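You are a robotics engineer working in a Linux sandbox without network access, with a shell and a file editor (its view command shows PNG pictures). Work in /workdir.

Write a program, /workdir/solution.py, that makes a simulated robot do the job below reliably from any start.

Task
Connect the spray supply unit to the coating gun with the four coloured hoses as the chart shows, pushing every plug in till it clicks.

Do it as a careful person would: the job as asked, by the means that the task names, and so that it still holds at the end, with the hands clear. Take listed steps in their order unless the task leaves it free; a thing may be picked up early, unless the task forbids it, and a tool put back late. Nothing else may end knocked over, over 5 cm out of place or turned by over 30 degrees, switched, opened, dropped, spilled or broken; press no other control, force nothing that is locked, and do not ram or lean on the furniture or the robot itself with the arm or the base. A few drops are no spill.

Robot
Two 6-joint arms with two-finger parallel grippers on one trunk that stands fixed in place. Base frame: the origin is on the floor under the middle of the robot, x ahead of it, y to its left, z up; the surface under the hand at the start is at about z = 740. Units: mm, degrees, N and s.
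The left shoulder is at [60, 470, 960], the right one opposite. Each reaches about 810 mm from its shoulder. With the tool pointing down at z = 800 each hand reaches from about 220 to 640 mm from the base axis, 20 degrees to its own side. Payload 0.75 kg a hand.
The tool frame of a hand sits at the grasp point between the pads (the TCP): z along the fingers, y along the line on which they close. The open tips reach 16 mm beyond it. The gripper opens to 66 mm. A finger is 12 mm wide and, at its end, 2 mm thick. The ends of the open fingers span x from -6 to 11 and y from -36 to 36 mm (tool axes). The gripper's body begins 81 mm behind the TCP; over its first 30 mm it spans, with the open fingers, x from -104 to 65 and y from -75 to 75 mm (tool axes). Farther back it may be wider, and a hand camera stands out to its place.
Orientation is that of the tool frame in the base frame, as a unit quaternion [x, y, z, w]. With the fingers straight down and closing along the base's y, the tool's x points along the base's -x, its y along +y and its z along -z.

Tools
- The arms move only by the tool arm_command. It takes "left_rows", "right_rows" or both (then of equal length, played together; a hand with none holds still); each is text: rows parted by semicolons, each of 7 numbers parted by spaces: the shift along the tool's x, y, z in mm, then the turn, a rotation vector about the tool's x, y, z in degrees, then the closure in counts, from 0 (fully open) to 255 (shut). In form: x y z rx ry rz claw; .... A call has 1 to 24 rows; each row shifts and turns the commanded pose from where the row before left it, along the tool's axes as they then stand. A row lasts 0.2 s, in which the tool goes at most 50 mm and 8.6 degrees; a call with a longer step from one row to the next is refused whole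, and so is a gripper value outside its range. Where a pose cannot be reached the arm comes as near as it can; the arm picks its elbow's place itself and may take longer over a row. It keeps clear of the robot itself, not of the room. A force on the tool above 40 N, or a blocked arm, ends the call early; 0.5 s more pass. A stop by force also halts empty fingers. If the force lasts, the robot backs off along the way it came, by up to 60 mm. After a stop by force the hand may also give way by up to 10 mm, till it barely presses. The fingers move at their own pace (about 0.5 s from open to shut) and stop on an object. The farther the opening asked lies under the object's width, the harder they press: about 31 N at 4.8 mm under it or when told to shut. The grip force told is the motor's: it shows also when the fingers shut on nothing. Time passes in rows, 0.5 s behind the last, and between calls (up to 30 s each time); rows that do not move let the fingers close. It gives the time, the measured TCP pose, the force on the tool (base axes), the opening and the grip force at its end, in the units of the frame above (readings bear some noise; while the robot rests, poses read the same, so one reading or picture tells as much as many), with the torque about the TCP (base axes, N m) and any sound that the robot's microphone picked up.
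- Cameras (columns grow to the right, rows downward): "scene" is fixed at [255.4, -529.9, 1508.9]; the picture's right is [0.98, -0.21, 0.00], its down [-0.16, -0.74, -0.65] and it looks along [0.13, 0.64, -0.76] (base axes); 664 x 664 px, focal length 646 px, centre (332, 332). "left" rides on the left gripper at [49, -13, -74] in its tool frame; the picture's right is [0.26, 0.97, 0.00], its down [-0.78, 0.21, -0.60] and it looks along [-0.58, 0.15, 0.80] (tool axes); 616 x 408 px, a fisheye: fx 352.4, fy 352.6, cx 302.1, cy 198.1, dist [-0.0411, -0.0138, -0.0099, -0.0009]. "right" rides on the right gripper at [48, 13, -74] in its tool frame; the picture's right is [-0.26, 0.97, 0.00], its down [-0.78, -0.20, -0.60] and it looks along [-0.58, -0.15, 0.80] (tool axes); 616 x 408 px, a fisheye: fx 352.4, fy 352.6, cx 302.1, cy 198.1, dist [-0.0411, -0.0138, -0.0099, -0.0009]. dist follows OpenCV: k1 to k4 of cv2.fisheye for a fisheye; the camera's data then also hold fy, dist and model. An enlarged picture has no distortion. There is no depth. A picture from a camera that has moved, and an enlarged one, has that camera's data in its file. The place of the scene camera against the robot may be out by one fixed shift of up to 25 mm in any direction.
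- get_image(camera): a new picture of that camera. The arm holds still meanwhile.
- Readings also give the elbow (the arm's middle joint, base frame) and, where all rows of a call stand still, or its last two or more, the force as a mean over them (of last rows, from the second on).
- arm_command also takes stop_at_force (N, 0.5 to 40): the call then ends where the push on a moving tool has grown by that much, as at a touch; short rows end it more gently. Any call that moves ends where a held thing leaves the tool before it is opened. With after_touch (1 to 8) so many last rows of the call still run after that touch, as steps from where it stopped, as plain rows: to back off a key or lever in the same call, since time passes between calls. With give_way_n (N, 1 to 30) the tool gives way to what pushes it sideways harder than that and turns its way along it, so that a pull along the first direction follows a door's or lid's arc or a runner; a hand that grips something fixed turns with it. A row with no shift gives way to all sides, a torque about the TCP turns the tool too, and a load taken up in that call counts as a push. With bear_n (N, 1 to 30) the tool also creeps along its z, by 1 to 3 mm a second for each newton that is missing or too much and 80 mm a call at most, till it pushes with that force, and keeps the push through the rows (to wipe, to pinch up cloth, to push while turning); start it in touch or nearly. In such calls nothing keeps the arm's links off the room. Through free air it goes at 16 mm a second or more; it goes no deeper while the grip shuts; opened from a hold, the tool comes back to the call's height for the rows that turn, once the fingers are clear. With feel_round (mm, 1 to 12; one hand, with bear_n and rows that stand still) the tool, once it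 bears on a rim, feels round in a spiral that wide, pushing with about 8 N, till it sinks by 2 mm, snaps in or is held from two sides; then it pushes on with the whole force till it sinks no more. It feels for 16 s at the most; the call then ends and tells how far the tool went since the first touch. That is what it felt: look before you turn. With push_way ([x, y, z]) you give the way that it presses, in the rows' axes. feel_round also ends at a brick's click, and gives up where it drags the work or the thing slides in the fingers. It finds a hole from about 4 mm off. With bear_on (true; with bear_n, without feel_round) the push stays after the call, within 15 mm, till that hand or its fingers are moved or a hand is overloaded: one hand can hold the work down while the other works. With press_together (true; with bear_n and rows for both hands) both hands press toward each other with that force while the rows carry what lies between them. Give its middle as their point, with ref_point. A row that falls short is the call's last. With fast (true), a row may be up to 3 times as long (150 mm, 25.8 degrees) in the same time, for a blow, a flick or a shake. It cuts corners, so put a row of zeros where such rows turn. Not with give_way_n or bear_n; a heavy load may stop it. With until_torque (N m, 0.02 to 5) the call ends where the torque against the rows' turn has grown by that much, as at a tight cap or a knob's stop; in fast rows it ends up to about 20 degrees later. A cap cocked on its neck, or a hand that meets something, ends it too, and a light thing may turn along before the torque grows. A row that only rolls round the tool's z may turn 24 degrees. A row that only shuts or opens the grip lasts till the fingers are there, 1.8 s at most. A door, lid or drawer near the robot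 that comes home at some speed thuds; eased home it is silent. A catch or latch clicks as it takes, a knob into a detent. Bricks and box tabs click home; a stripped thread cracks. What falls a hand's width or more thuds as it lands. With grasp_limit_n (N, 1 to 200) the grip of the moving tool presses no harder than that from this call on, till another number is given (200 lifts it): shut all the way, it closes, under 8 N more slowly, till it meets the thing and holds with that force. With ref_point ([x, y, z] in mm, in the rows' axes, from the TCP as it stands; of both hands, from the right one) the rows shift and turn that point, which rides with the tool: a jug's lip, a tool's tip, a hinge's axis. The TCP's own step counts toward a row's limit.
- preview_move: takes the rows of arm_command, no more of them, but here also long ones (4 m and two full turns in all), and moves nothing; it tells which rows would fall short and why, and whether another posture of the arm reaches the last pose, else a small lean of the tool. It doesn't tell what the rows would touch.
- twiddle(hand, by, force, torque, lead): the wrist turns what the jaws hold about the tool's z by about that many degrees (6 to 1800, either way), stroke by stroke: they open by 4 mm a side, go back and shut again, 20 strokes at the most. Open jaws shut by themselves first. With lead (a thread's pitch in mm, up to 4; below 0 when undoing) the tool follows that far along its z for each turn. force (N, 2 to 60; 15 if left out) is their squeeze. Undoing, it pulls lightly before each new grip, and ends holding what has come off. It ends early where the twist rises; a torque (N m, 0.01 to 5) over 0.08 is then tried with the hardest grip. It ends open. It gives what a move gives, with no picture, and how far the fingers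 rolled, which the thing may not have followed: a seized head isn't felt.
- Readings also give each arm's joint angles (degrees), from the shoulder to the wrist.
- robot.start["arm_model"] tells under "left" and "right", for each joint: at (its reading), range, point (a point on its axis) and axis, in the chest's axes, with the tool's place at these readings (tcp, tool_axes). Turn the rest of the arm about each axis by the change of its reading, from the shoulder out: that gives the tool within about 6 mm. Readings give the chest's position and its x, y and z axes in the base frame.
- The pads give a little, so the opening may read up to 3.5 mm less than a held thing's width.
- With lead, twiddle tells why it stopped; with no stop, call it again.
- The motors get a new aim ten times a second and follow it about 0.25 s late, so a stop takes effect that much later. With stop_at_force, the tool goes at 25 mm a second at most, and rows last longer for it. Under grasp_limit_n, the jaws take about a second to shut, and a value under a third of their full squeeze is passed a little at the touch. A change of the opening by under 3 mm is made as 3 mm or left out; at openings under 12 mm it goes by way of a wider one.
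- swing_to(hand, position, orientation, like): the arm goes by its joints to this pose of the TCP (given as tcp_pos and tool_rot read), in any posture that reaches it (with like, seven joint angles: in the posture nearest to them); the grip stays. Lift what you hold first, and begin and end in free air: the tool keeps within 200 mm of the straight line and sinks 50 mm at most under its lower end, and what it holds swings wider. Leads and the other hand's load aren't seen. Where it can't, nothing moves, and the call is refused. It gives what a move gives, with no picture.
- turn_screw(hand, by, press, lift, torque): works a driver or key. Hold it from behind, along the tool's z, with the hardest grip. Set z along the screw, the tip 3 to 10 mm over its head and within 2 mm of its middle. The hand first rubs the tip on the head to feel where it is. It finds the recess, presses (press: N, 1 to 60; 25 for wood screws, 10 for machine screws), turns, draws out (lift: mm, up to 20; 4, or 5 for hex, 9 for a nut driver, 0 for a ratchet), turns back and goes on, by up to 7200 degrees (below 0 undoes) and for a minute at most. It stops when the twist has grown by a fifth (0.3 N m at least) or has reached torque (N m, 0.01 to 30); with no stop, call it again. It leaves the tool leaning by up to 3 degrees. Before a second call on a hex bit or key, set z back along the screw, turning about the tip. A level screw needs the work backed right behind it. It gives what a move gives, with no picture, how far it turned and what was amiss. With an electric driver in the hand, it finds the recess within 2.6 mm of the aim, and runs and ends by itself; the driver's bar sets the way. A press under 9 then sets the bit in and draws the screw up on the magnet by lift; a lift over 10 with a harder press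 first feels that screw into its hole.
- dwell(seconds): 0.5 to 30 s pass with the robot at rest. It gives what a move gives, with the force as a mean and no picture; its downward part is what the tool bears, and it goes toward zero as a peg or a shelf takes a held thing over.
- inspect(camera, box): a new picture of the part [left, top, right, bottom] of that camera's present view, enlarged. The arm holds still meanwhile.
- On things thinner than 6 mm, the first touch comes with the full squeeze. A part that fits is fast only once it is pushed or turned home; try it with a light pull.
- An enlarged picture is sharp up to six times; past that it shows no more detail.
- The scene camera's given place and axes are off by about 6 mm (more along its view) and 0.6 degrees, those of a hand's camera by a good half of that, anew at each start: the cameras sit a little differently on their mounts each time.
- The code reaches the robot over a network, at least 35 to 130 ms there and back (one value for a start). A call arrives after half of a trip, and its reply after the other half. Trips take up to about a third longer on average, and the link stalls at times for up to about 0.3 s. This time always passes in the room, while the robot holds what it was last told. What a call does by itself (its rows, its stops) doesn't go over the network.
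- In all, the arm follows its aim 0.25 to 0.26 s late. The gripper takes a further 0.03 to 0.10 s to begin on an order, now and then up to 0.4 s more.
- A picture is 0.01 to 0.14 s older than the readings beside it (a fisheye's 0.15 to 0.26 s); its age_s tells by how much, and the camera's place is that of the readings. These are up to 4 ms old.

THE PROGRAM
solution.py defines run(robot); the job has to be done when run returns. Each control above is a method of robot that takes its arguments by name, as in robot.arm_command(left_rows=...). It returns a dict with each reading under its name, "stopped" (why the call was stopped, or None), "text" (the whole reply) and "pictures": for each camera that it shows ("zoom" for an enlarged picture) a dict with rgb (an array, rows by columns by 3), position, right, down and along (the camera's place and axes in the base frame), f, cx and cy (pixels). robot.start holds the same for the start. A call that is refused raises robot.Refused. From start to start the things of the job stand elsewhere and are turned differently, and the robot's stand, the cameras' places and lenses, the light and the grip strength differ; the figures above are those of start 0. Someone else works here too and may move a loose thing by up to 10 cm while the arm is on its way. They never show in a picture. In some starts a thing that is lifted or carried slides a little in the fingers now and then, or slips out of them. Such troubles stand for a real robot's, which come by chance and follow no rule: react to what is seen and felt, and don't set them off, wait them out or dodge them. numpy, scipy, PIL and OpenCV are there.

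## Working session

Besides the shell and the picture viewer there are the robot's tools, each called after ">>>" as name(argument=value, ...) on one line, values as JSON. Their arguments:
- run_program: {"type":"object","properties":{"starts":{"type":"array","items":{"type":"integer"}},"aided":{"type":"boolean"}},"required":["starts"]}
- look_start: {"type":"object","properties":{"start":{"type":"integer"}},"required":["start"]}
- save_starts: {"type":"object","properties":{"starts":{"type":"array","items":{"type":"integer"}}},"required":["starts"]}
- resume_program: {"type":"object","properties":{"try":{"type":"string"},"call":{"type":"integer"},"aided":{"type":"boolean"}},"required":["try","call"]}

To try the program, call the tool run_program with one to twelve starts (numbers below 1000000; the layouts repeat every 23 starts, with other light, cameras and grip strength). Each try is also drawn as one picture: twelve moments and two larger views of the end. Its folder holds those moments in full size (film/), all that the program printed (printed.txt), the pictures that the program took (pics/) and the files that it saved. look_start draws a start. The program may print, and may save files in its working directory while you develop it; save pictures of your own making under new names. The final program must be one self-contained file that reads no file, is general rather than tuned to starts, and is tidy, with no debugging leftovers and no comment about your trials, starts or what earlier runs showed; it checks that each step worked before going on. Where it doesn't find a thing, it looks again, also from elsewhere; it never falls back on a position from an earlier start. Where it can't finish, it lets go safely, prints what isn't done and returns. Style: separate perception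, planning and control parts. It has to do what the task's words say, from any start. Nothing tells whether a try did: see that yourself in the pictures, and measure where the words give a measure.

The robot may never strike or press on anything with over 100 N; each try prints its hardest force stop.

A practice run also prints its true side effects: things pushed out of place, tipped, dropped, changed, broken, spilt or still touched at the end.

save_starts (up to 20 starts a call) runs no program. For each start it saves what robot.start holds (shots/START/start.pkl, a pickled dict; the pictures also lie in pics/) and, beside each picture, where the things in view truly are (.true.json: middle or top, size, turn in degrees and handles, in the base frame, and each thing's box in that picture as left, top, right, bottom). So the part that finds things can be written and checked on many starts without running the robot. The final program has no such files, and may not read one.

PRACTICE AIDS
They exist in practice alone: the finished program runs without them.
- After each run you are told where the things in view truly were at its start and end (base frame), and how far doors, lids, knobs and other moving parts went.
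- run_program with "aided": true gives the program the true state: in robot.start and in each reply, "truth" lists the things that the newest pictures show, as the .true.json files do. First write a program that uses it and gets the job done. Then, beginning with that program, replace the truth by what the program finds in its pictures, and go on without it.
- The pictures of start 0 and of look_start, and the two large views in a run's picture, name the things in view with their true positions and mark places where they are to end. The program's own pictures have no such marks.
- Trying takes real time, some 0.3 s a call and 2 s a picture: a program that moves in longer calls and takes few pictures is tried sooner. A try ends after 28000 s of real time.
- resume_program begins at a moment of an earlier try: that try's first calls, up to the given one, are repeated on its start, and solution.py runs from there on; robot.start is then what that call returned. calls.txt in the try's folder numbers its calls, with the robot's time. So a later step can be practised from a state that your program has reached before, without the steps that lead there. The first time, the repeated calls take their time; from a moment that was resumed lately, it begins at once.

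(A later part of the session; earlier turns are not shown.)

>>> run_program(starts=[1183,1206,1284,1190,1177,1176,1174,1178,1180,1185,1188,1195])

```text
start 1183: the program ran to its end; ended at 464 s after 297 calls; force stops 6, the hardest at 40 N; side effects: none; picture: runs/062_start1183/film.png
truly, at the start (base frame, mm): blue spray hose middle [413.0, 298.0, 745.0]; blue hose plug middle [355.0, 548.0, 747.0], turned 10.0 degrees; blue hose plug middle [484.0, 51.0, 747.0], turned -162.0 degrees; yellow spray hose middle [304.0, 84.0, 744.0]; yellow hose plug middle [288.0, 340.0, 747.0], turned 4.0 degrees; yellow hose plug middle [321.0, -172.0, 747.0], turned -175.0 degrees; red spray hose middle [404.0, 154.0, 744.0]; red hose plug middle [470.0, 402.0, 747.0], turned -15.0 degrees; red hose plug middle [377.0, -100.0, 747.0], turned -175.0 degrees; white spray hose middle [319.0, 267.0, 744.0]; white hose plug middle [289.0, 522.0, 747.0], turned 7.0 degrees; white hose plug middle [341.0, 11.0, 747.0], turned -178.0 degrees
truly, at the end (base frame, mm): blue spray hose middle [388.0, 245.0, 765.0]; blue hose plug middle [494.0, 413.0, 790.0], turned -88.0 degrees; blue hose plug middle [494.0, 77.0, 790.0], turned -92.0 degrees; yellow spray hose middle [377.0, 249.0, 767.0]; yellow hose plug middle [494.0, 368.0, 790.0], turned -90.0 degrees; yellow hose plug middle [494.0, 169.0, 790.0], turned -90.0 degrees; red spray hose middle [390.0, 197.0, 764.0]; red hose plug middle [494.0, 322.0, 790.0], turned -89.0 degrees; red hose plug middle [494.0, 31.0, 790.0], turned -91.0 degrees; white spray hose middle [365.0, 208.0, 766.0]; white hose plug middle [494.0, 276.0, 790.0], turned -90.0 degrees; white hose plug middle [494.0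, 123.0, 790.0], turned -89.0 degrees; glass basket tube middle [422.0, -673.0, 787.0], turned -90.0 degrees; basket top plate middle [402.0, -350.0, 752.0], turned -90.0 degrees; basket frame middle [492.0, -520.0, 788.0], turned -90.0 degrees; glass basket tube middle [482.0, -673.0, 787.0], turned -90.0 degrees
real 1004 s from 07:04:49, sim 464 s, 297 calls {'arm_command': array([165. , 571.8]), 'get_image': array([ 42. , 131.6]), 'inspect': array([ 54. , 151.5]), 'preview_move': array([18. , 19.6]), 'swing_to': array([18. , 21.5])}

start 1206: the program ran to its end; ended at 512 s after 346 calls; force stops 5, the hardest at 40 N; side effects: none; picture: runs/062_start1206/film.png
truly, at the start (base frame, mm): blue spray hose middle [413.0, 298.0, 745.0]; blue hose plug middle [355.0, 548.0, 747.0], turned 10.0 degrees; blue hose plug middle [484.0, 51.0, 747.0], turned -162.0 degrees; yellow spray hose middle [304.0, 84.0, 744.0]; yellow hose plug middle [288.0, 340.0, 747.0], turned 4.0 degrees; yellow hose plug middle [321.0, -172.0, 747.0], turned -175.0 degrees; red spray hose middle [404.0, 154.0, 744.0]; red hose plug middle [470.0, 402.0, 747.0], turned -15.0 degrees; red hose plug middle [377.0, -100.0, 747.0], turned -175.0 degrees; white spray hose middle [319.0, 267.0, 744.0]; white hose plug middle [289.0, 522.0, 747.0], turned 7.0 degrees; white hose plug middle [341.0, 11.0, 747.0], turned -178.0 degrees; brass basket nut middle [512.0, -270.0, 746.0], turned 90.0 degrees
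truly, at the end (base frame, mm): blue spray hose middle [387.0, 246.0, 769.0]; blue hose plug middle [494.0, 414.0, 790.0], turned -89.0 degrees; blue hose plug middle [494.0, 77.0, 790.0], turned -91.0 degrees; yellow spray hose middle [379.0, 254.0, 770.0]; yellow hose plug middle [493.0, 368.0, 789.0], turned -90.0 degrees; yellow hose plug middle [494.0, 168.0, 790.0], turned -88.0 degrees; red spray hose middle [385.0, 195.0, 764.0]; red hose plug middle [494.0, 322.0, 790.0], turned -90.0 degrees; red hose plug middle [493.0, 32.0, 789.0], turned -92.0 degrees; white spray hose middle [365.0, 209.0, 766.0]; white hose plug middle [494.0, 276.0, 790.0], turned -90.0 degrees; white hose plug middle [494.0, 123.0, 790.0], turned -90.0 degrees; glass basket tube middle [422.0, -673.0, 787.0], turned -90.0 degrees; basket frame middle [492.0, -520.0, 788.0], turned -90.0 degrees; basket top plate middle [402.0, -350.0, 752.0], turned -90.0 degrees; glass basket tube middle [482.0, -673.0, 787.0], turned -90.0 degrees
red hose to socket 3 of the supply unit: the plug lies badly in the fingers
real 1068 s from 07:06:03, sim 511 s, 346 calls {'arm_command': array([197. , 600.9]), 'get_image': array([ 46. , 147.1]), 'inspect': array([ 59. , 160.7]), 'preview_move': array([22. , 23.8]), 'swing_to': array([22. , 22.1])}

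start 1284: the program ran to its end; ended at 547 s after 361 calls; force stops 10, the hardest at 40 N; side effects: none; picture: runs/062_start1284/film.png
truly, at the start (base frame, mm): blue spray hose middle [382.0, 134.0, 748.0]; blue hose plug middle [336.0, 383.0, 748.0], turned 23.0 degrees; blue hose plug middle [371.0, -120.0, 748.0], turned 177.0 degrees; yellow spray hose middle [246.0, 128.0, 744.0]; yellow hose plug middle [236.0, 385.0, 747.0], turned 2.0 degrees; yellow hose plug middle [256.0, -128.0, 747.0], turned -178.0 degrees; red spray hose middle [417.0, -20.0, 745.0]; red hose plug middle [435.0, 229.0, 748.0], turned -19.0 degrees; red hose plug middle [452.0, -272.0, 748.0], turned -170.0 degrees; white spray hose middle [344.0, 105.0, 744.0]; white hose plug middle [398.0, 356.0, 747.0], turned -12.0 degrees; white hose plug middle [297.0, -147.0, 747.0], turned 169.0 degrees; hose chart middle [711.0, -34.0, 885.0], turned -92.0 degrees
truly, at the end (base frame, mm): blue spray hose middle [345.0, 102.0, 775.0]; blue hose plug middle [443.0, 264.0, 791.0], turned -91.0 degrees; blue hose plug middle [443.0, -72.0, 790.0], turned -92.0 degrees; yellow spray hose middle [328.0, 80.0, 775.0]; yellow hose plug middle [443.0, 217.0, 790.0], turned -87.0 degrees; yellow hose plug middle [443.0, 18.0, 789.0], turned -86.0 degrees; red spray hose middle [335.0, 17.0, 767.0]; red hose plug middle [443.0, 171.0, 789.0], turned -100.0 degrees; red hose plug middle [444.0, -119.0, 790.0], turned -89.0 degrees; white spray hose middle [315.0, 55.0, 767.0]; white hose plug middle [444.0, 126.0, 790.0], turned -90.0 degrees; white hose plug middle [444.0, -27.0, 790.0], turned -90.0 degrees; basket top plate middle [352.0, -500.0, 752.0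], turned -90.0 degrees; brass basket nut middle [462.0, -530.0, 746.0], turned 90.0 degrees; brass basket nut middle [462.0, -475.0, 746.0], turned 90.0 degrees; brass basket nut middle [462.0, -420.0, 746.0], turned 90.0 degrees
blue hose to socket 1 of the supply unit: the left arm did not get to its place
real 1181 s from 07:04:50, sim 546 s, 361 calls {'arm_command': array([213. , 710.2]), 'get_image': array([ 45. , 138.7]), 'inspect': array([ 60. , 157.8]), 'preview_move': array([21. , 22.4]), 'swing_to': array([22., 29.])}

start 1190: the program ran to its end; ended at 473 s after 290 calls; force stops 8, the hardest at 40 N; side effects: none; picture: runs/062_start1190/film.png
truly, at the start (base frame, mm): blue spray hose middle [437.0, -92.0, 744.0]; blue hose plug middle [474.0, 162.0, 747.0], turned 0.0 degrees; blue hose plug middle [388.0, -345.0, 747.0], turned 174.0 degrees; yellow spray hose middle [307.0, -36.0, 745.0]; yellow hose plug middle [355.0, 205.0, 748.0], turned -29.0 degrees; yellow hose plug middle [342.0, -287.0, 747.0], turned -165.0 degrees; red spray hose middle [412.0, -72.0, 745.0]; red hose plug middle [404.0, 183.0, 747.0], turned -3.0 degrees; red hose plug middle [435.0, -328.0, 747.0], turned -175.0 degrees; white spray hose middle [322.0, 77.0, 744.0]; white hose plug middle [284.0, 329.0, 747.0], turned 2.0 degrees; white hose plug middle [392.0, -169.0, 747.0], turned -161.0 degrees; brass basket nut middle [512.0, -470.0, 746.0], turned 90.0 degrees; basket top plate middle [402.0, -550.0, 752.0], turned -90.0 degrees
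truly, at the end (base frame, mm): blue spray hose middle [391.0, 42.0, 764.0]; blue hose plug middle [494.0, 214.0, 790.0], turned -89.0 degrees; blue hose plug middle [494.0, -123.0, 790.0], turned -91.0 degrees; yellow spray hose middle [373.0, 49.0, 765.0]; yellow hose plug middle [494.0, 168.0, 790.0], turned -90.0 degrees; yellow hose plug middle [493.0, -31.0, 789.0], turned -87.0 degrees; red spray hose middle [386.0, -6.0, 766.0]; red hose plug middle [494.0, 122.0, 789.0], turned -91.0 degrees; red hose plug middle [494.0, -169.0, 790.0], turned -90.0 degrees; white spray hose middle [365.0, -6.0, 768.0]; white hose plug middle [494.0, 76.0, 790.0], turned -90.0 degrees; white hose plug middle [493.0, -78.0, 790.0], turned -88.0 degrees; basket top plate middle [402.0, -550.0, 752.0], turned -90.0 degrees; brass basket nut middle [512.0, -525.0, 746.0], turned 90.0 degrees; brass basket nut middle [512.0, -470.0, 746.0], turned 90.0 degrees; brass basket nut middle [512.0, -580.0, 746.0], turned 90.0 degrees
real 1016 s from 07:04:48, sim 473 s, 290 calls {'arm_command': array([169. , 582.7]), 'get_image': array([ 39. , 131.5]), 'inspect': array([ 52. , 144.6]), 'preview_move': array([14. , 16.6]), 'swing_to': array([16. , 23.2])}

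start 1177: the program ran to its end; ended at 514 s after 313 calls; force stops 8, the hardest at 40 N; side effects: none; picture: runs/062_start1177/film.png
truly, at the start (base frame, mm): blue spray hose middle [484.0, 142.0, 748.0]; blue hose plug middle [447.0, 396.0, 748.0], turned -164.0 degrees; blue hose plug middle [493.0, -114.0, 747.0], turned -2.0 degrees; yellow spray hose middle [301.0, 146.0, 744.0]; yellow hose plug middle [306.0, 402.0, 747.0], turned -1.0 degrees; yellow hose plug middle [296.0, -111.0, 747.0], turned 179.0 degrees; red spray hose middle [402.0, 58.0, 744.0]; red hose plug middle [413.0, 315.0, 747.0], turned -2.0 degrees; red hose plug middle [391.0, -198.0, 747.0], turned 178.0 degrees; white spray hose middle [450.0, 237.0, 744.0]; white hose plug middle [482.0, 492.0, 747.0], turned -7.0 degrees; white hose plug middle [432.0, -19.0, 747.0], turned -179.0 degrees; hose chart middle [718.0, 224.0, 885.0], turned -97.0 degrees
truly, at the end (base frame, mm): blue spray hose middle [397.0, 183.0, 767.0]; blue hose plug middle [494.0, 364.0, 790.0], turned 94.0 degrees; blue hose plug middle [493.0, 26.0, 790.0], turned -86.0 degrees; yellow spray hose middle [377.0, 189.0, 770.0]; yellow hose plug middle [494.0, 318.0, 790.0], turned -89.0 degrees; yellow hose plug middle [494.0, 118.0, 790.0], turned -88.0 degrees; red spray hose middle [381.0, 141.0, 769.0]; red hose plug middle [494.0, 272.0, 790.0], turned -90.0 degrees; red hose plug middle [493.0, -18.0, 790.0], turned -93.0 degrees; white spray hose middle [405.0, 159.0, 767.0]; white hose plug middle [494.0, 227.0, 790.0], turned -92.0 degrees; white hose plug middle [493.0, 72.0, 790.0], turned 93.0 degrees; basket top plate middle [402.0, -400.0, 752.0], turned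 -90.0 degrees; basket frame middle [492.0, -570.0, 788.0], turned -90.0 degrees; glass basket tube middle [422.0, -723.0, 787.0], turned -90.0 degrees; brass basket nut middle [512.0, -430.0, 746.0], turned 90.0 degrees
real 1046 s from 07:06:55, sim 514 s, 313 calls {'arm_command': array([182. , 615.9]), 'get_image': array([ 43. , 124.4]), 'inspect': array([ 55. , 143.4]), 'preview_move': array([15. , 17.1]), 'swing_to': array([18. , 23.4])}

start 1176: the program ran to its end; ended at 475 s after 298 calls; force stops 5, the hardest at 40 N; side effects: none; picture: runs/062_start1176/film.png
truly, at the start (base frame, mm): blue spray hose middle [353.0, 1.0, 747.0]; blue hose plug middle [385.0, 256.0, 748.0], turned -7.0 degrees; blue hose plug middle [344.0, -256.0, 748.0], turned -177.0 degrees; yellow spray hose middle [351.0, 8.0, 746.0]; yellow hose plug middle [292.0, 257.0, 747.0], turned 10.0 degrees; yellow hose plug middle [425.0, -237.0, 748.0], turned -163.0 degrees; red spray hose middle [459.0, 102.0, 744.0]; red hose plug middle [406.0, 353.0, 747.0], turned 12.0 degrees; red hose plug middle [512.0, -149.0, 747.0], turned -168.0 degrees; white spray hose middle [358.0, 72.0, 746.0]; white hose plug middle [334.0, 328.0, 747.0], turned 6.0 degrees; white hose plug middle [361.0, -183.0, 748.0], turned 175.0 degrees
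truly, at the end (base frame, mm): blue spray hose middle [391.0, 140.0, 772.0]; blue hose plug middle [494.0, 314.0, 790.0], turned -88.0 degrees; blue hose plug middle [494.0, -22.0, 790.0], turned -92.0 degrees; yellow spray hose middle [372.0, 146.0, 765.0]; yellow hose plug middle [494.0, 268.0, 790.0], turned -90.0 degrees; yellow hose plug middle [494.0, 69.0, 790.0], turned -89.0 degrees; red spray hose middle [386.0, 101.0, 767.0]; red hose plug middle [494.0, 222.0, 790.0], turned -90.0 degrees; red hose plug middle [494.0, -68.0, 790.0], turned -91.0 degrees; white spray hose middle [365.0, 92.0, 766.0]; white hose plug middle [494.0, 176.0, 790.0], turned -91.0 degrees; white hose plug middle [493.0, 23.0, 789.0], turned -88.0 degrees; basket top plate middle [402.0, -450.0, 752.0], turned -90.0 degrees; basket frame middle [492.0, -620.0, 788.0], turned -90.0 degrees; brass basket nut middle [512.0, -480.0, 746.0], turned 90.0 degrees; brass basket nut middle [512.0, -425.0, 746.0], turned 90.0 degrees
real 1070 s from 07:04:50, sim 475 s, 298 calls {'arm_command': array([171. , 624.7]), 'get_image': array([ 39. , 135.5]), 'inspect': array([ 56. , 147.6]), 'preview_move': array([16. , 17.2]), 'swing_to': array([16. , 24.2])}

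start 1174: the program ran to its end; ended at 497 s after 324 calls; force stops 10, the hardest at 40 N; side effects: none; picture: runs/062_start1174/film.png
truly, at the start (base frame, mm): blue spray hose middle [452.0, -99.0, 744.0]; blue hose plug middle [433.0, 157.0, 747.0], turned 4.0 degrees; blue hose plug middle [471.0, -355.0, 747.0], turned -175.0 degrees; yellow spray hose middle [298.0, 50.0, 744.0]; yellow hose plug middle [294.0, 307.0, 747.0], turned 1.0 degrees; yellow hose plug middle [301.0, -206.0, 747.0], turned -179.0 degrees; red spray hose middle [469.0, 6.0, 744.0]; red hose plug middle [458.0, 262.0, 747.0], turned 2.0 degrees; red hose plug middle [481.0, -251.0, 747.0], turned -177.0 degrees; white spray hose middle [353.0, -9.0, 744.0]; white hose plug middle [343.0, 248.0, 747.0], turned 2.0 degrees; white hose plug middle [363.0, -265.0, 747.0], turned -178.0 degrees; hose chart middle [722.0, 65.0, 885.0], turned -86.0 degrees
truly, at the end (base frame, mm): blue spray hose middle [390.0, 47.0, 766.0]; blue hose plug middle [493.0, 213.0, 790.0], turned -87.0 degrees; blue hose plug middle [494.0, -123.0, 790.0], turned -90.0 degrees; yellow spray hose middle [372.0, 47.0, 767.0]; yellow hose plug middle [494.0, 168.0, 790.0], turned -90.0 degrees; yellow hose plug middle [494.0, -31.0, 790.0], turned -89.0 degrees; red spray hose middle [384.0, -5.0, 767.0]; red hose plug middle [494.0, 122.0, 790.0], turned -90.0 degrees; red hose plug middle [494.0, -169.0, 790.0], turned -90.0 degrees; white spray hose middle [365.0, -4.0, 768.0]; white hose plug middle [494.0, 76.0, 790.0], turned -90.0 degrees; white hose plug middle [494.0, -77.0, 790.0], turned -89.0 degrees; basket top plate middle [402.0, -550.0, 752.0], turned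 -90.0 degrees; brass basket nut middle [512.0, -525.0, 746.0], turned 90.0 degrees; brass basket nut middle [512.0, -470.0, 746.0], turned 90.0 degrees; brass basket nut middle [512.0, -580.0, 746.0], turned 90.0 degrees
real 1016 s from 07:06:52, sim 497 s, 324 calls {'arm_command': array([187. , 575.9]), 'get_image': array([ 43. , 142.6]), 'inspect': array([ 56., 143.]), 'preview_move': array([18. , 18.8]), 'swing_to': array([20. , 23.4])}

start 1178: the program ran to its end; ended at 512 s after 331 calls; force stops 5, the hardest at 40 N; side effects: none; picture: runs/062_start1178/film.png
truly, at the start (base frame, mm): blue spray hose middle [334.0, 65.0, 744.0]; blue hose plug middle [355.0, 321.0, 747.0], turned -1.0 degrees; blue hose plug middle [289.0, -187.0, 747.0], turned 167.0 degrees; yellow spray hose middle [240.0, 134.0, 744.0]; yellow hose plug middle [244.0, 390.0, 747.0], turned -1.0 degrees; yellow hose plug middle [236.0, -123.0, 747.0], turned 179.0 degrees; red spray hose middle [410.0, 226.0, 747.0]; red hose plug middle [447.0, 479.0, 748.0], turned 1.0 degrees; red hose plug middle [338.0, -21.0, 748.0], turned 168.0 degrees; white spray hose middle [412.0, 143.0, 744.0]; white hose plug middle [399.0, 399.0, 747.0], turned 3.0 degrees; white hose plug middle [426.0, -114.0, 747.0], turned -177.0 degrees
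truly, at the end (base frame, mm): blue spray hose middle [341.0, 199.0, 765.0]; blue hose plug middle [444.0, 364.0, 790.0], turned -90.0 degrees; blue hose plug middle [444.0, 27.0, 790.0], turned -90.0 degrees; yellow spray hose middle [318.0, 222.0, 764.0]; yellow hose plug middle [444.0, 318.0, 790.0], turned -90.0 degrees; yellow hose plug middle [444.0, 119.0, 790.0], turned -90.0 degrees; red spray hose middle [330.0, 135.0, 769.0]; red hose plug middle [443.0, 272.0, 790.0], turned -90.0 degrees; red hose plug middle [443.0, -18.0, 790.0], turned -92.0 degrees; white spray hose middle [315.0, 154.0, 768.0]; white hose plug middle [444.0, 73.0, 790.0], turned -90.0 degrees; basket top plate middle [352.0, -400.0, 752.0], turned -90.0 degrees; basket frame middle [442.0, -570.0, 788.0], turned -90.0 degrees; glass basket tube middle [372.0, -723.0, 787.0], turned -90.0 degrees; brass basket nut middle [462.0, -430.0, 746.0], turned 90.0 degrees; brass basket nut middle [462.0, -375.0, 746.0], turned 90.0 degrees
real 1018 s from 07:06:59, sim 512 s, 331 calls {'arm_command': array([190. , 561.9]), 'get_image': array([ 48. , 145.7]), 'inspect': array([ 56. , 141.2]), 'preview_move': array([17. , 17.2]), 'swing_to': array([20., 26.])}

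start 1180: the program ran to its end; ended at 550 s after 350 calls; force stops 9, the hardest at 40 N; side effects: none; picture: runs/062_start1180/film.png
truly, at the start (base frame, mm): blue spray hose middle [396.0, -4.0, 744.0]; blue hose plug middle [336.0, 246.0, 747.0], turned 13.0 degrees; blue hose plug middle [454.0, -254.0, 747.0], turned -168.0 degrees; yellow spray hose middle [246.0, 45.0, 744.0]; yellow hose plug middle [233.0, 301.0, 747.0], turned 3.0 degrees; yellow hose plug middle [258.0, -212.0, 747.0], turned -177.0 degrees; red spray hose middle [437.0, 102.0, 745.0]; red hose plug middle [429.0, 359.0, 747.0], turned 6.0 degrees; red hose plug middle [418.0, -153.0, 748.0], turned 171.0 degrees; white spray hose middle [304.0, 45.0, 744.0]; white hose plug middle [291.0, 301.0, 747.0], turned 3.0 degrees; white hose plug middle [316.0, -212.0, 747.0], turned -177.0 degrees; hose chart middle [717.0, 28.0, 885.0], turned -86.0 degrees; brass basket nut middle [462.0, -420.0, 746.0], turned 90.0 degrees
truly, at the end (base frame, mm): blue spray hose middle [341.0, 99.0, 764.0]; blue hose plug middle [443.0, 263.0, 790.0], turned -87.0 degrees; blue hose plug middle [444.0, -73.0, 790.0], turned -90.0 degrees; yellow spray hose middle [320.0, 93.0, 766.0]; yellow hose plug middle [443.0, 18.0, 789.0], turned -85.0 degrees; red spray hose middle [338.0, 47.0, 765.0]; red hose plug middle [444.0, -119.0, 790.0], turned -91.0 degrees; white spray hose middle [315.0, 60.0, 769.0]; white hose plug middle [444.0, -27.0, 790.0], turned -89.0 degrees; basket top plate middle [352.0, -500.0, 752.0], turned -90.0 degrees; brass basket nut middle [462.0, -530.0, 746.0], turned 90.0 degrees; brass basket nut middle [462.0, -475.0, 746.0], turned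 90.0 degrees; brass basket nut middle [462.0, -420.0, 746.0], turned 90.0 degrees; basket hanger rod middle [537.0, -500.0, 790.0], turned 90.0 degrees; basket frame middle [442.0, -670.0, 788.0], turned -90.0 degrees; hanger stand middle [537.0, -500.0, 753.0], turned -90.0 degrees
real 1132 s from 07:06:00, sim 550 s, 350 calls {'arm_command': array([204. , 656.4]), 'get_image': array([ 45. , 142.7]), 'inspect': array([ 62. , 157.3]), 'preview_move': array([18. , 16.1]), 'swing_to': array([21. , 26.2])}

start 1185: the program ran to its end; ended at 517 s after 320 calls; force stops 10, the hardest at 40 N; side effects: none; picture: runs/062_start1185/film.png
truly, at the start (base frame, mm): blue spray hose middle [457.0, 195.0, 744.0]; blue hose plug middle [490.0, 450.0, 747.0], turned -5.0 degrees; blue hose plug middle [434.0, -61.0, 747.0], turned -178.0 degrees; yellow spray hose middle [345.0, 89.0, 744.0]; yellow hose plug middle [351.0, 346.0, 747.0], turned -1.0 degrees; yellow hose plug middle [339.0, -167.0, 747.0], turned 179.0 degrees; red spray hose middle [519.0, 126.0, 748.0]; red hose plug middle [428.0, 362.0, 748.0], turned 32.0 degrees; red hose plug middle [542.0, -126.0, 747.0], turned 173.0 degrees; white spray hose middle [407.0, 81.0, 744.0]; white hose plug middle [404.0, 337.0, 747.0], turned 1.0 degrees; white hose plug middle [409.0, -176.0, 747.0], turned -179.0 degrees
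truly, at the end (base frame, mm): blue spray hose middle [437.0, 146.0, 770.0]; blue hose plug middle [543.0, 313.0, 790.0], turned -87.0 degrees; blue hose plug middle [543.0, -22.0, 789.0], turned -92.0 degrees; yellow spray hose middle [429.0, 140.0, 774.0]; yellow hose plug middle [544.0, 268.0, 790.0], turned -73.0 degrees; yellow hose plug middle [543.0, 68.0, 790.0], turned 92.0 degrees; red spray hose middle [433.0, 90.0, 767.0]; red hose plug middle [544.0, 222.0, 790.0], turned -90.0 degrees; red hose plug middle [544.0, -69.0, 790.0], turned -89.0 degrees; white spray hose middle [415.0, 108.0, 767.0]; white hose plug middle [544.0, 176.0, 790.0], turned -91.0 degrees; white hose plug middle [544.0, 23.0, 790.0], turned -87.0 degrees; basket top plate middle [452.0, -450.0, 752.0], turned -90.0 degrees; basket frame middle [542.0, -620.0, 788.0], turned -90.0 degrees; brass basket nut middle [562.0, -480.0, 746.0], turned 90.0 degrees; brass basket nut middle [562.0, -425.0, 746.0], turned 90.0 degrees
real 1056 s from 07:05:56, sim 517 s, 320 calls {'arm_command': array([190. , 624.9]), 'get_image': array([ 40. , 126.3]), 'inspect': array([ 54. , 141.2]), 'preview_move': array([17. , 18.1]), 'swing_to': array([19. , 26.4])}

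start 1188: the program ran to its end; ended at 530 s after 327 calls; force stops 7, the hardest at 40 N; side effects: none; picture: runs/062_start1188/film.png
truly, at the start (base frame, mm): blue spray hose middle [475.0, -82.0, 744.0]; blue hose plug middle [454.0, 172.0, 747.0], turned -3.0 degrees; blue hose plug middle [512.0, -335.0, 747.0], turned -173.0 degrees; yellow spray hose middle [320.0, -52.0, 744.0]; yellow hose plug middle [291.0, 203.0, 747.0], turned 6.0 degrees; yellow hose plug middle [348.0, -308.0, 747.0], turned -174.0 degrees; red spray hose middle [486.0, 82.0, 745.0]; red hose plug middle [513.0, 337.0, 747.0], turned -5.0 degrees; red hose plug middle [424.0, -163.0, 748.0], turned 156.0 degrees; white spray hose middle [376.0, -32.0, 744.0]; white hose plug middle [347.0, 223.0, 747.0], turned 6.0 degrees; white hose plug middle [405.0, -287.0, 747.0], turned -174.0 degrees
truly, at the end (base frame, mm): blue spray hose middle [391.0, 43.0, 764.0]; blue hose plug middle [494.0, 213.0, 790.0], turned -88.0 degrees; blue hose plug middle [494.0, -123.0, 790.0], turned -90.0 degrees; yellow spray hose middle [376.0, 53.0, 770.0]; yellow hose plug middle [494.0, 168.0, 790.0], turned -91.0 degrees; yellow hose plug middle [494.0, -31.0, 790.0], turned -89.0 degrees; red spray hose middle [386.0, -2.0, 766.0]; red hose plug middle [493.0, 122.0, 790.0], turned -88.0 degrees; red hose plug middle [493.0, -168.0, 790.0], turned -94.0 degrees; white spray hose middle [365.0, 9.0, 766.0]; white hose plug middle [494.0, 76.0, 790.0], turned -91.0 degrees; white hose plug middle [494.0, -77.0, 790.0], turned -89.0 degrees; basket top plate middle [402.0, -550.0, 752.0], turned -90.0 degrees; brass basket nut middle [512.0, -525.0, 746.0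], turned 90.0 degrees; brass basket nut middle [512.0, -470.0, 746.0], turned 90.0 degrees; brass basket nut middle [512.0, -580.0, 746.0], turned 90.0 degrees
real 1054 s from 07:07:00, sim 530 s, 327 calls {'arm_command': array([193. , 619.4]), 'get_image': array([ 45. , 136.3]), 'inspect': array([ 55., 136.]), 'preview_move': array([15. , 15.1]), 'swing_to': array([19., 22.])}

start 1195: the program ran to its end; ended at 502 s after 334 calls; force stops 10, the hardest at 40 N; side effects: none; picture: runs/062_start1195/film.png
truly, at the start (base frame, mm): blue spray hose middle [433.0, 28.0, 744.0]; blue hose plug middle [442.0, 277.0, 747.0], turned -14.0 degrees; blue hose plug middle [500.0, -216.0, 747.0], turned -157.0 degrees; yellow spray hose middle [291.0, 142.0, 744.0]; yellow hose plug middle [298.0, 398.0, 747.0], turned -2.0 degrees; yellow hose plug middle [283.0, -115.0, 747.0], turned 178.0 degrees; red spray hose middle [452.0, 15.0, 747.0]; red hose plug middle [477.0, 271.0, 748.0], turned -6.0 degrees; red hose plug middle [421.0, -240.0, 748.0], turned 176.0 degrees; white spray hose middle [362.0, 204.0, 744.0]; white hose plug middle [394.0, 457.0, 747.0], turned -10.0 degrees; white hose plug middle [343.0, -52.0, 747.0], turned 174.0 degrees; brass basket nut middle [512.0, -370.0, 746.0], turned 90.0 degrees
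truly, at the end (base frame, mm): blue spray hose middle [389.0, 143.0, 766.0]; blue hose plug middle [494.0, 314.0, 790.0], turned -89.0 degrees; blue hose plug middle [494.0, -23.0, 789.0], turned -89.0 degrees; yellow spray hose middle [378.0, 157.0, 767.0]; yellow hose plug middle [494.0, 268.0, 790.0], turned -92.0 degrees; yellow hose plug middle [494.0, 69.0, 790.0], turned -89.0 degrees; red spray hose middle [385.0, 99.0, 766.0]; red hose plug middle [494.0, 222.0, 790.0], turned 135.0 degrees; red hose plug middle [494.0, -69.0, 790.0], turned -88.0 degrees; white spray hose middle [365.0, 112.0, 768.0]; white hose plug middle [494.0, 23.0, 789.0], turned -90.0 degrees; basket top plate middle [402.0, -450.0, 752.0], turned -90.0 degrees; basket frame middle [492.0, -620.0, 788.0], turned -90.0 degrees; brass basket nut middle [512.0, -480.0, 746.0], turned 90.0 degrees; brass basket nut middle [512.0, -425.0, 746.0], turned 90.0 degrees; brass basket nut middle [512.0, -370.0, 746.0], turned 90.0 degrees
real 1034 s from 07:05:56, sim 502 s, 334 calls {'arm_command': array([189. , 566.9]), 'get_image': array([ 48. , 149.7]), 'inspect': array([ 58. , 147.9]), 'preview_move': array([19. , 19.3]), 'swing_to': array([20. , 23.2])}
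```

```bash
cd /workdir; ls; cat dev/mk.sh; wc -l parts/*.py; diff -r parts tmp/parts_062 && echo same
```

```text
__pycache__
dev
parts
pics
runs
shots
solution.py
start0
tmp
#!/bin/bash
cd /workdir
if [ "$1" = final ]; then cat parts/[0-8]*.py > solution.py; else cat parts/[0-9]*.py > solution.py; fi
python3 -m py_compile solution.py && wc -l solution.py
   121 parts/00_head.py
   438 parts/10_vision.py
    72 parts/11_chart.py
   161 parts/12_bench.py
   481 parts/20_plan.py
   202 parts/30_arm.py
   536 parts/40_job.py
   158 parts/90_dev.py
  2169 total
same
```

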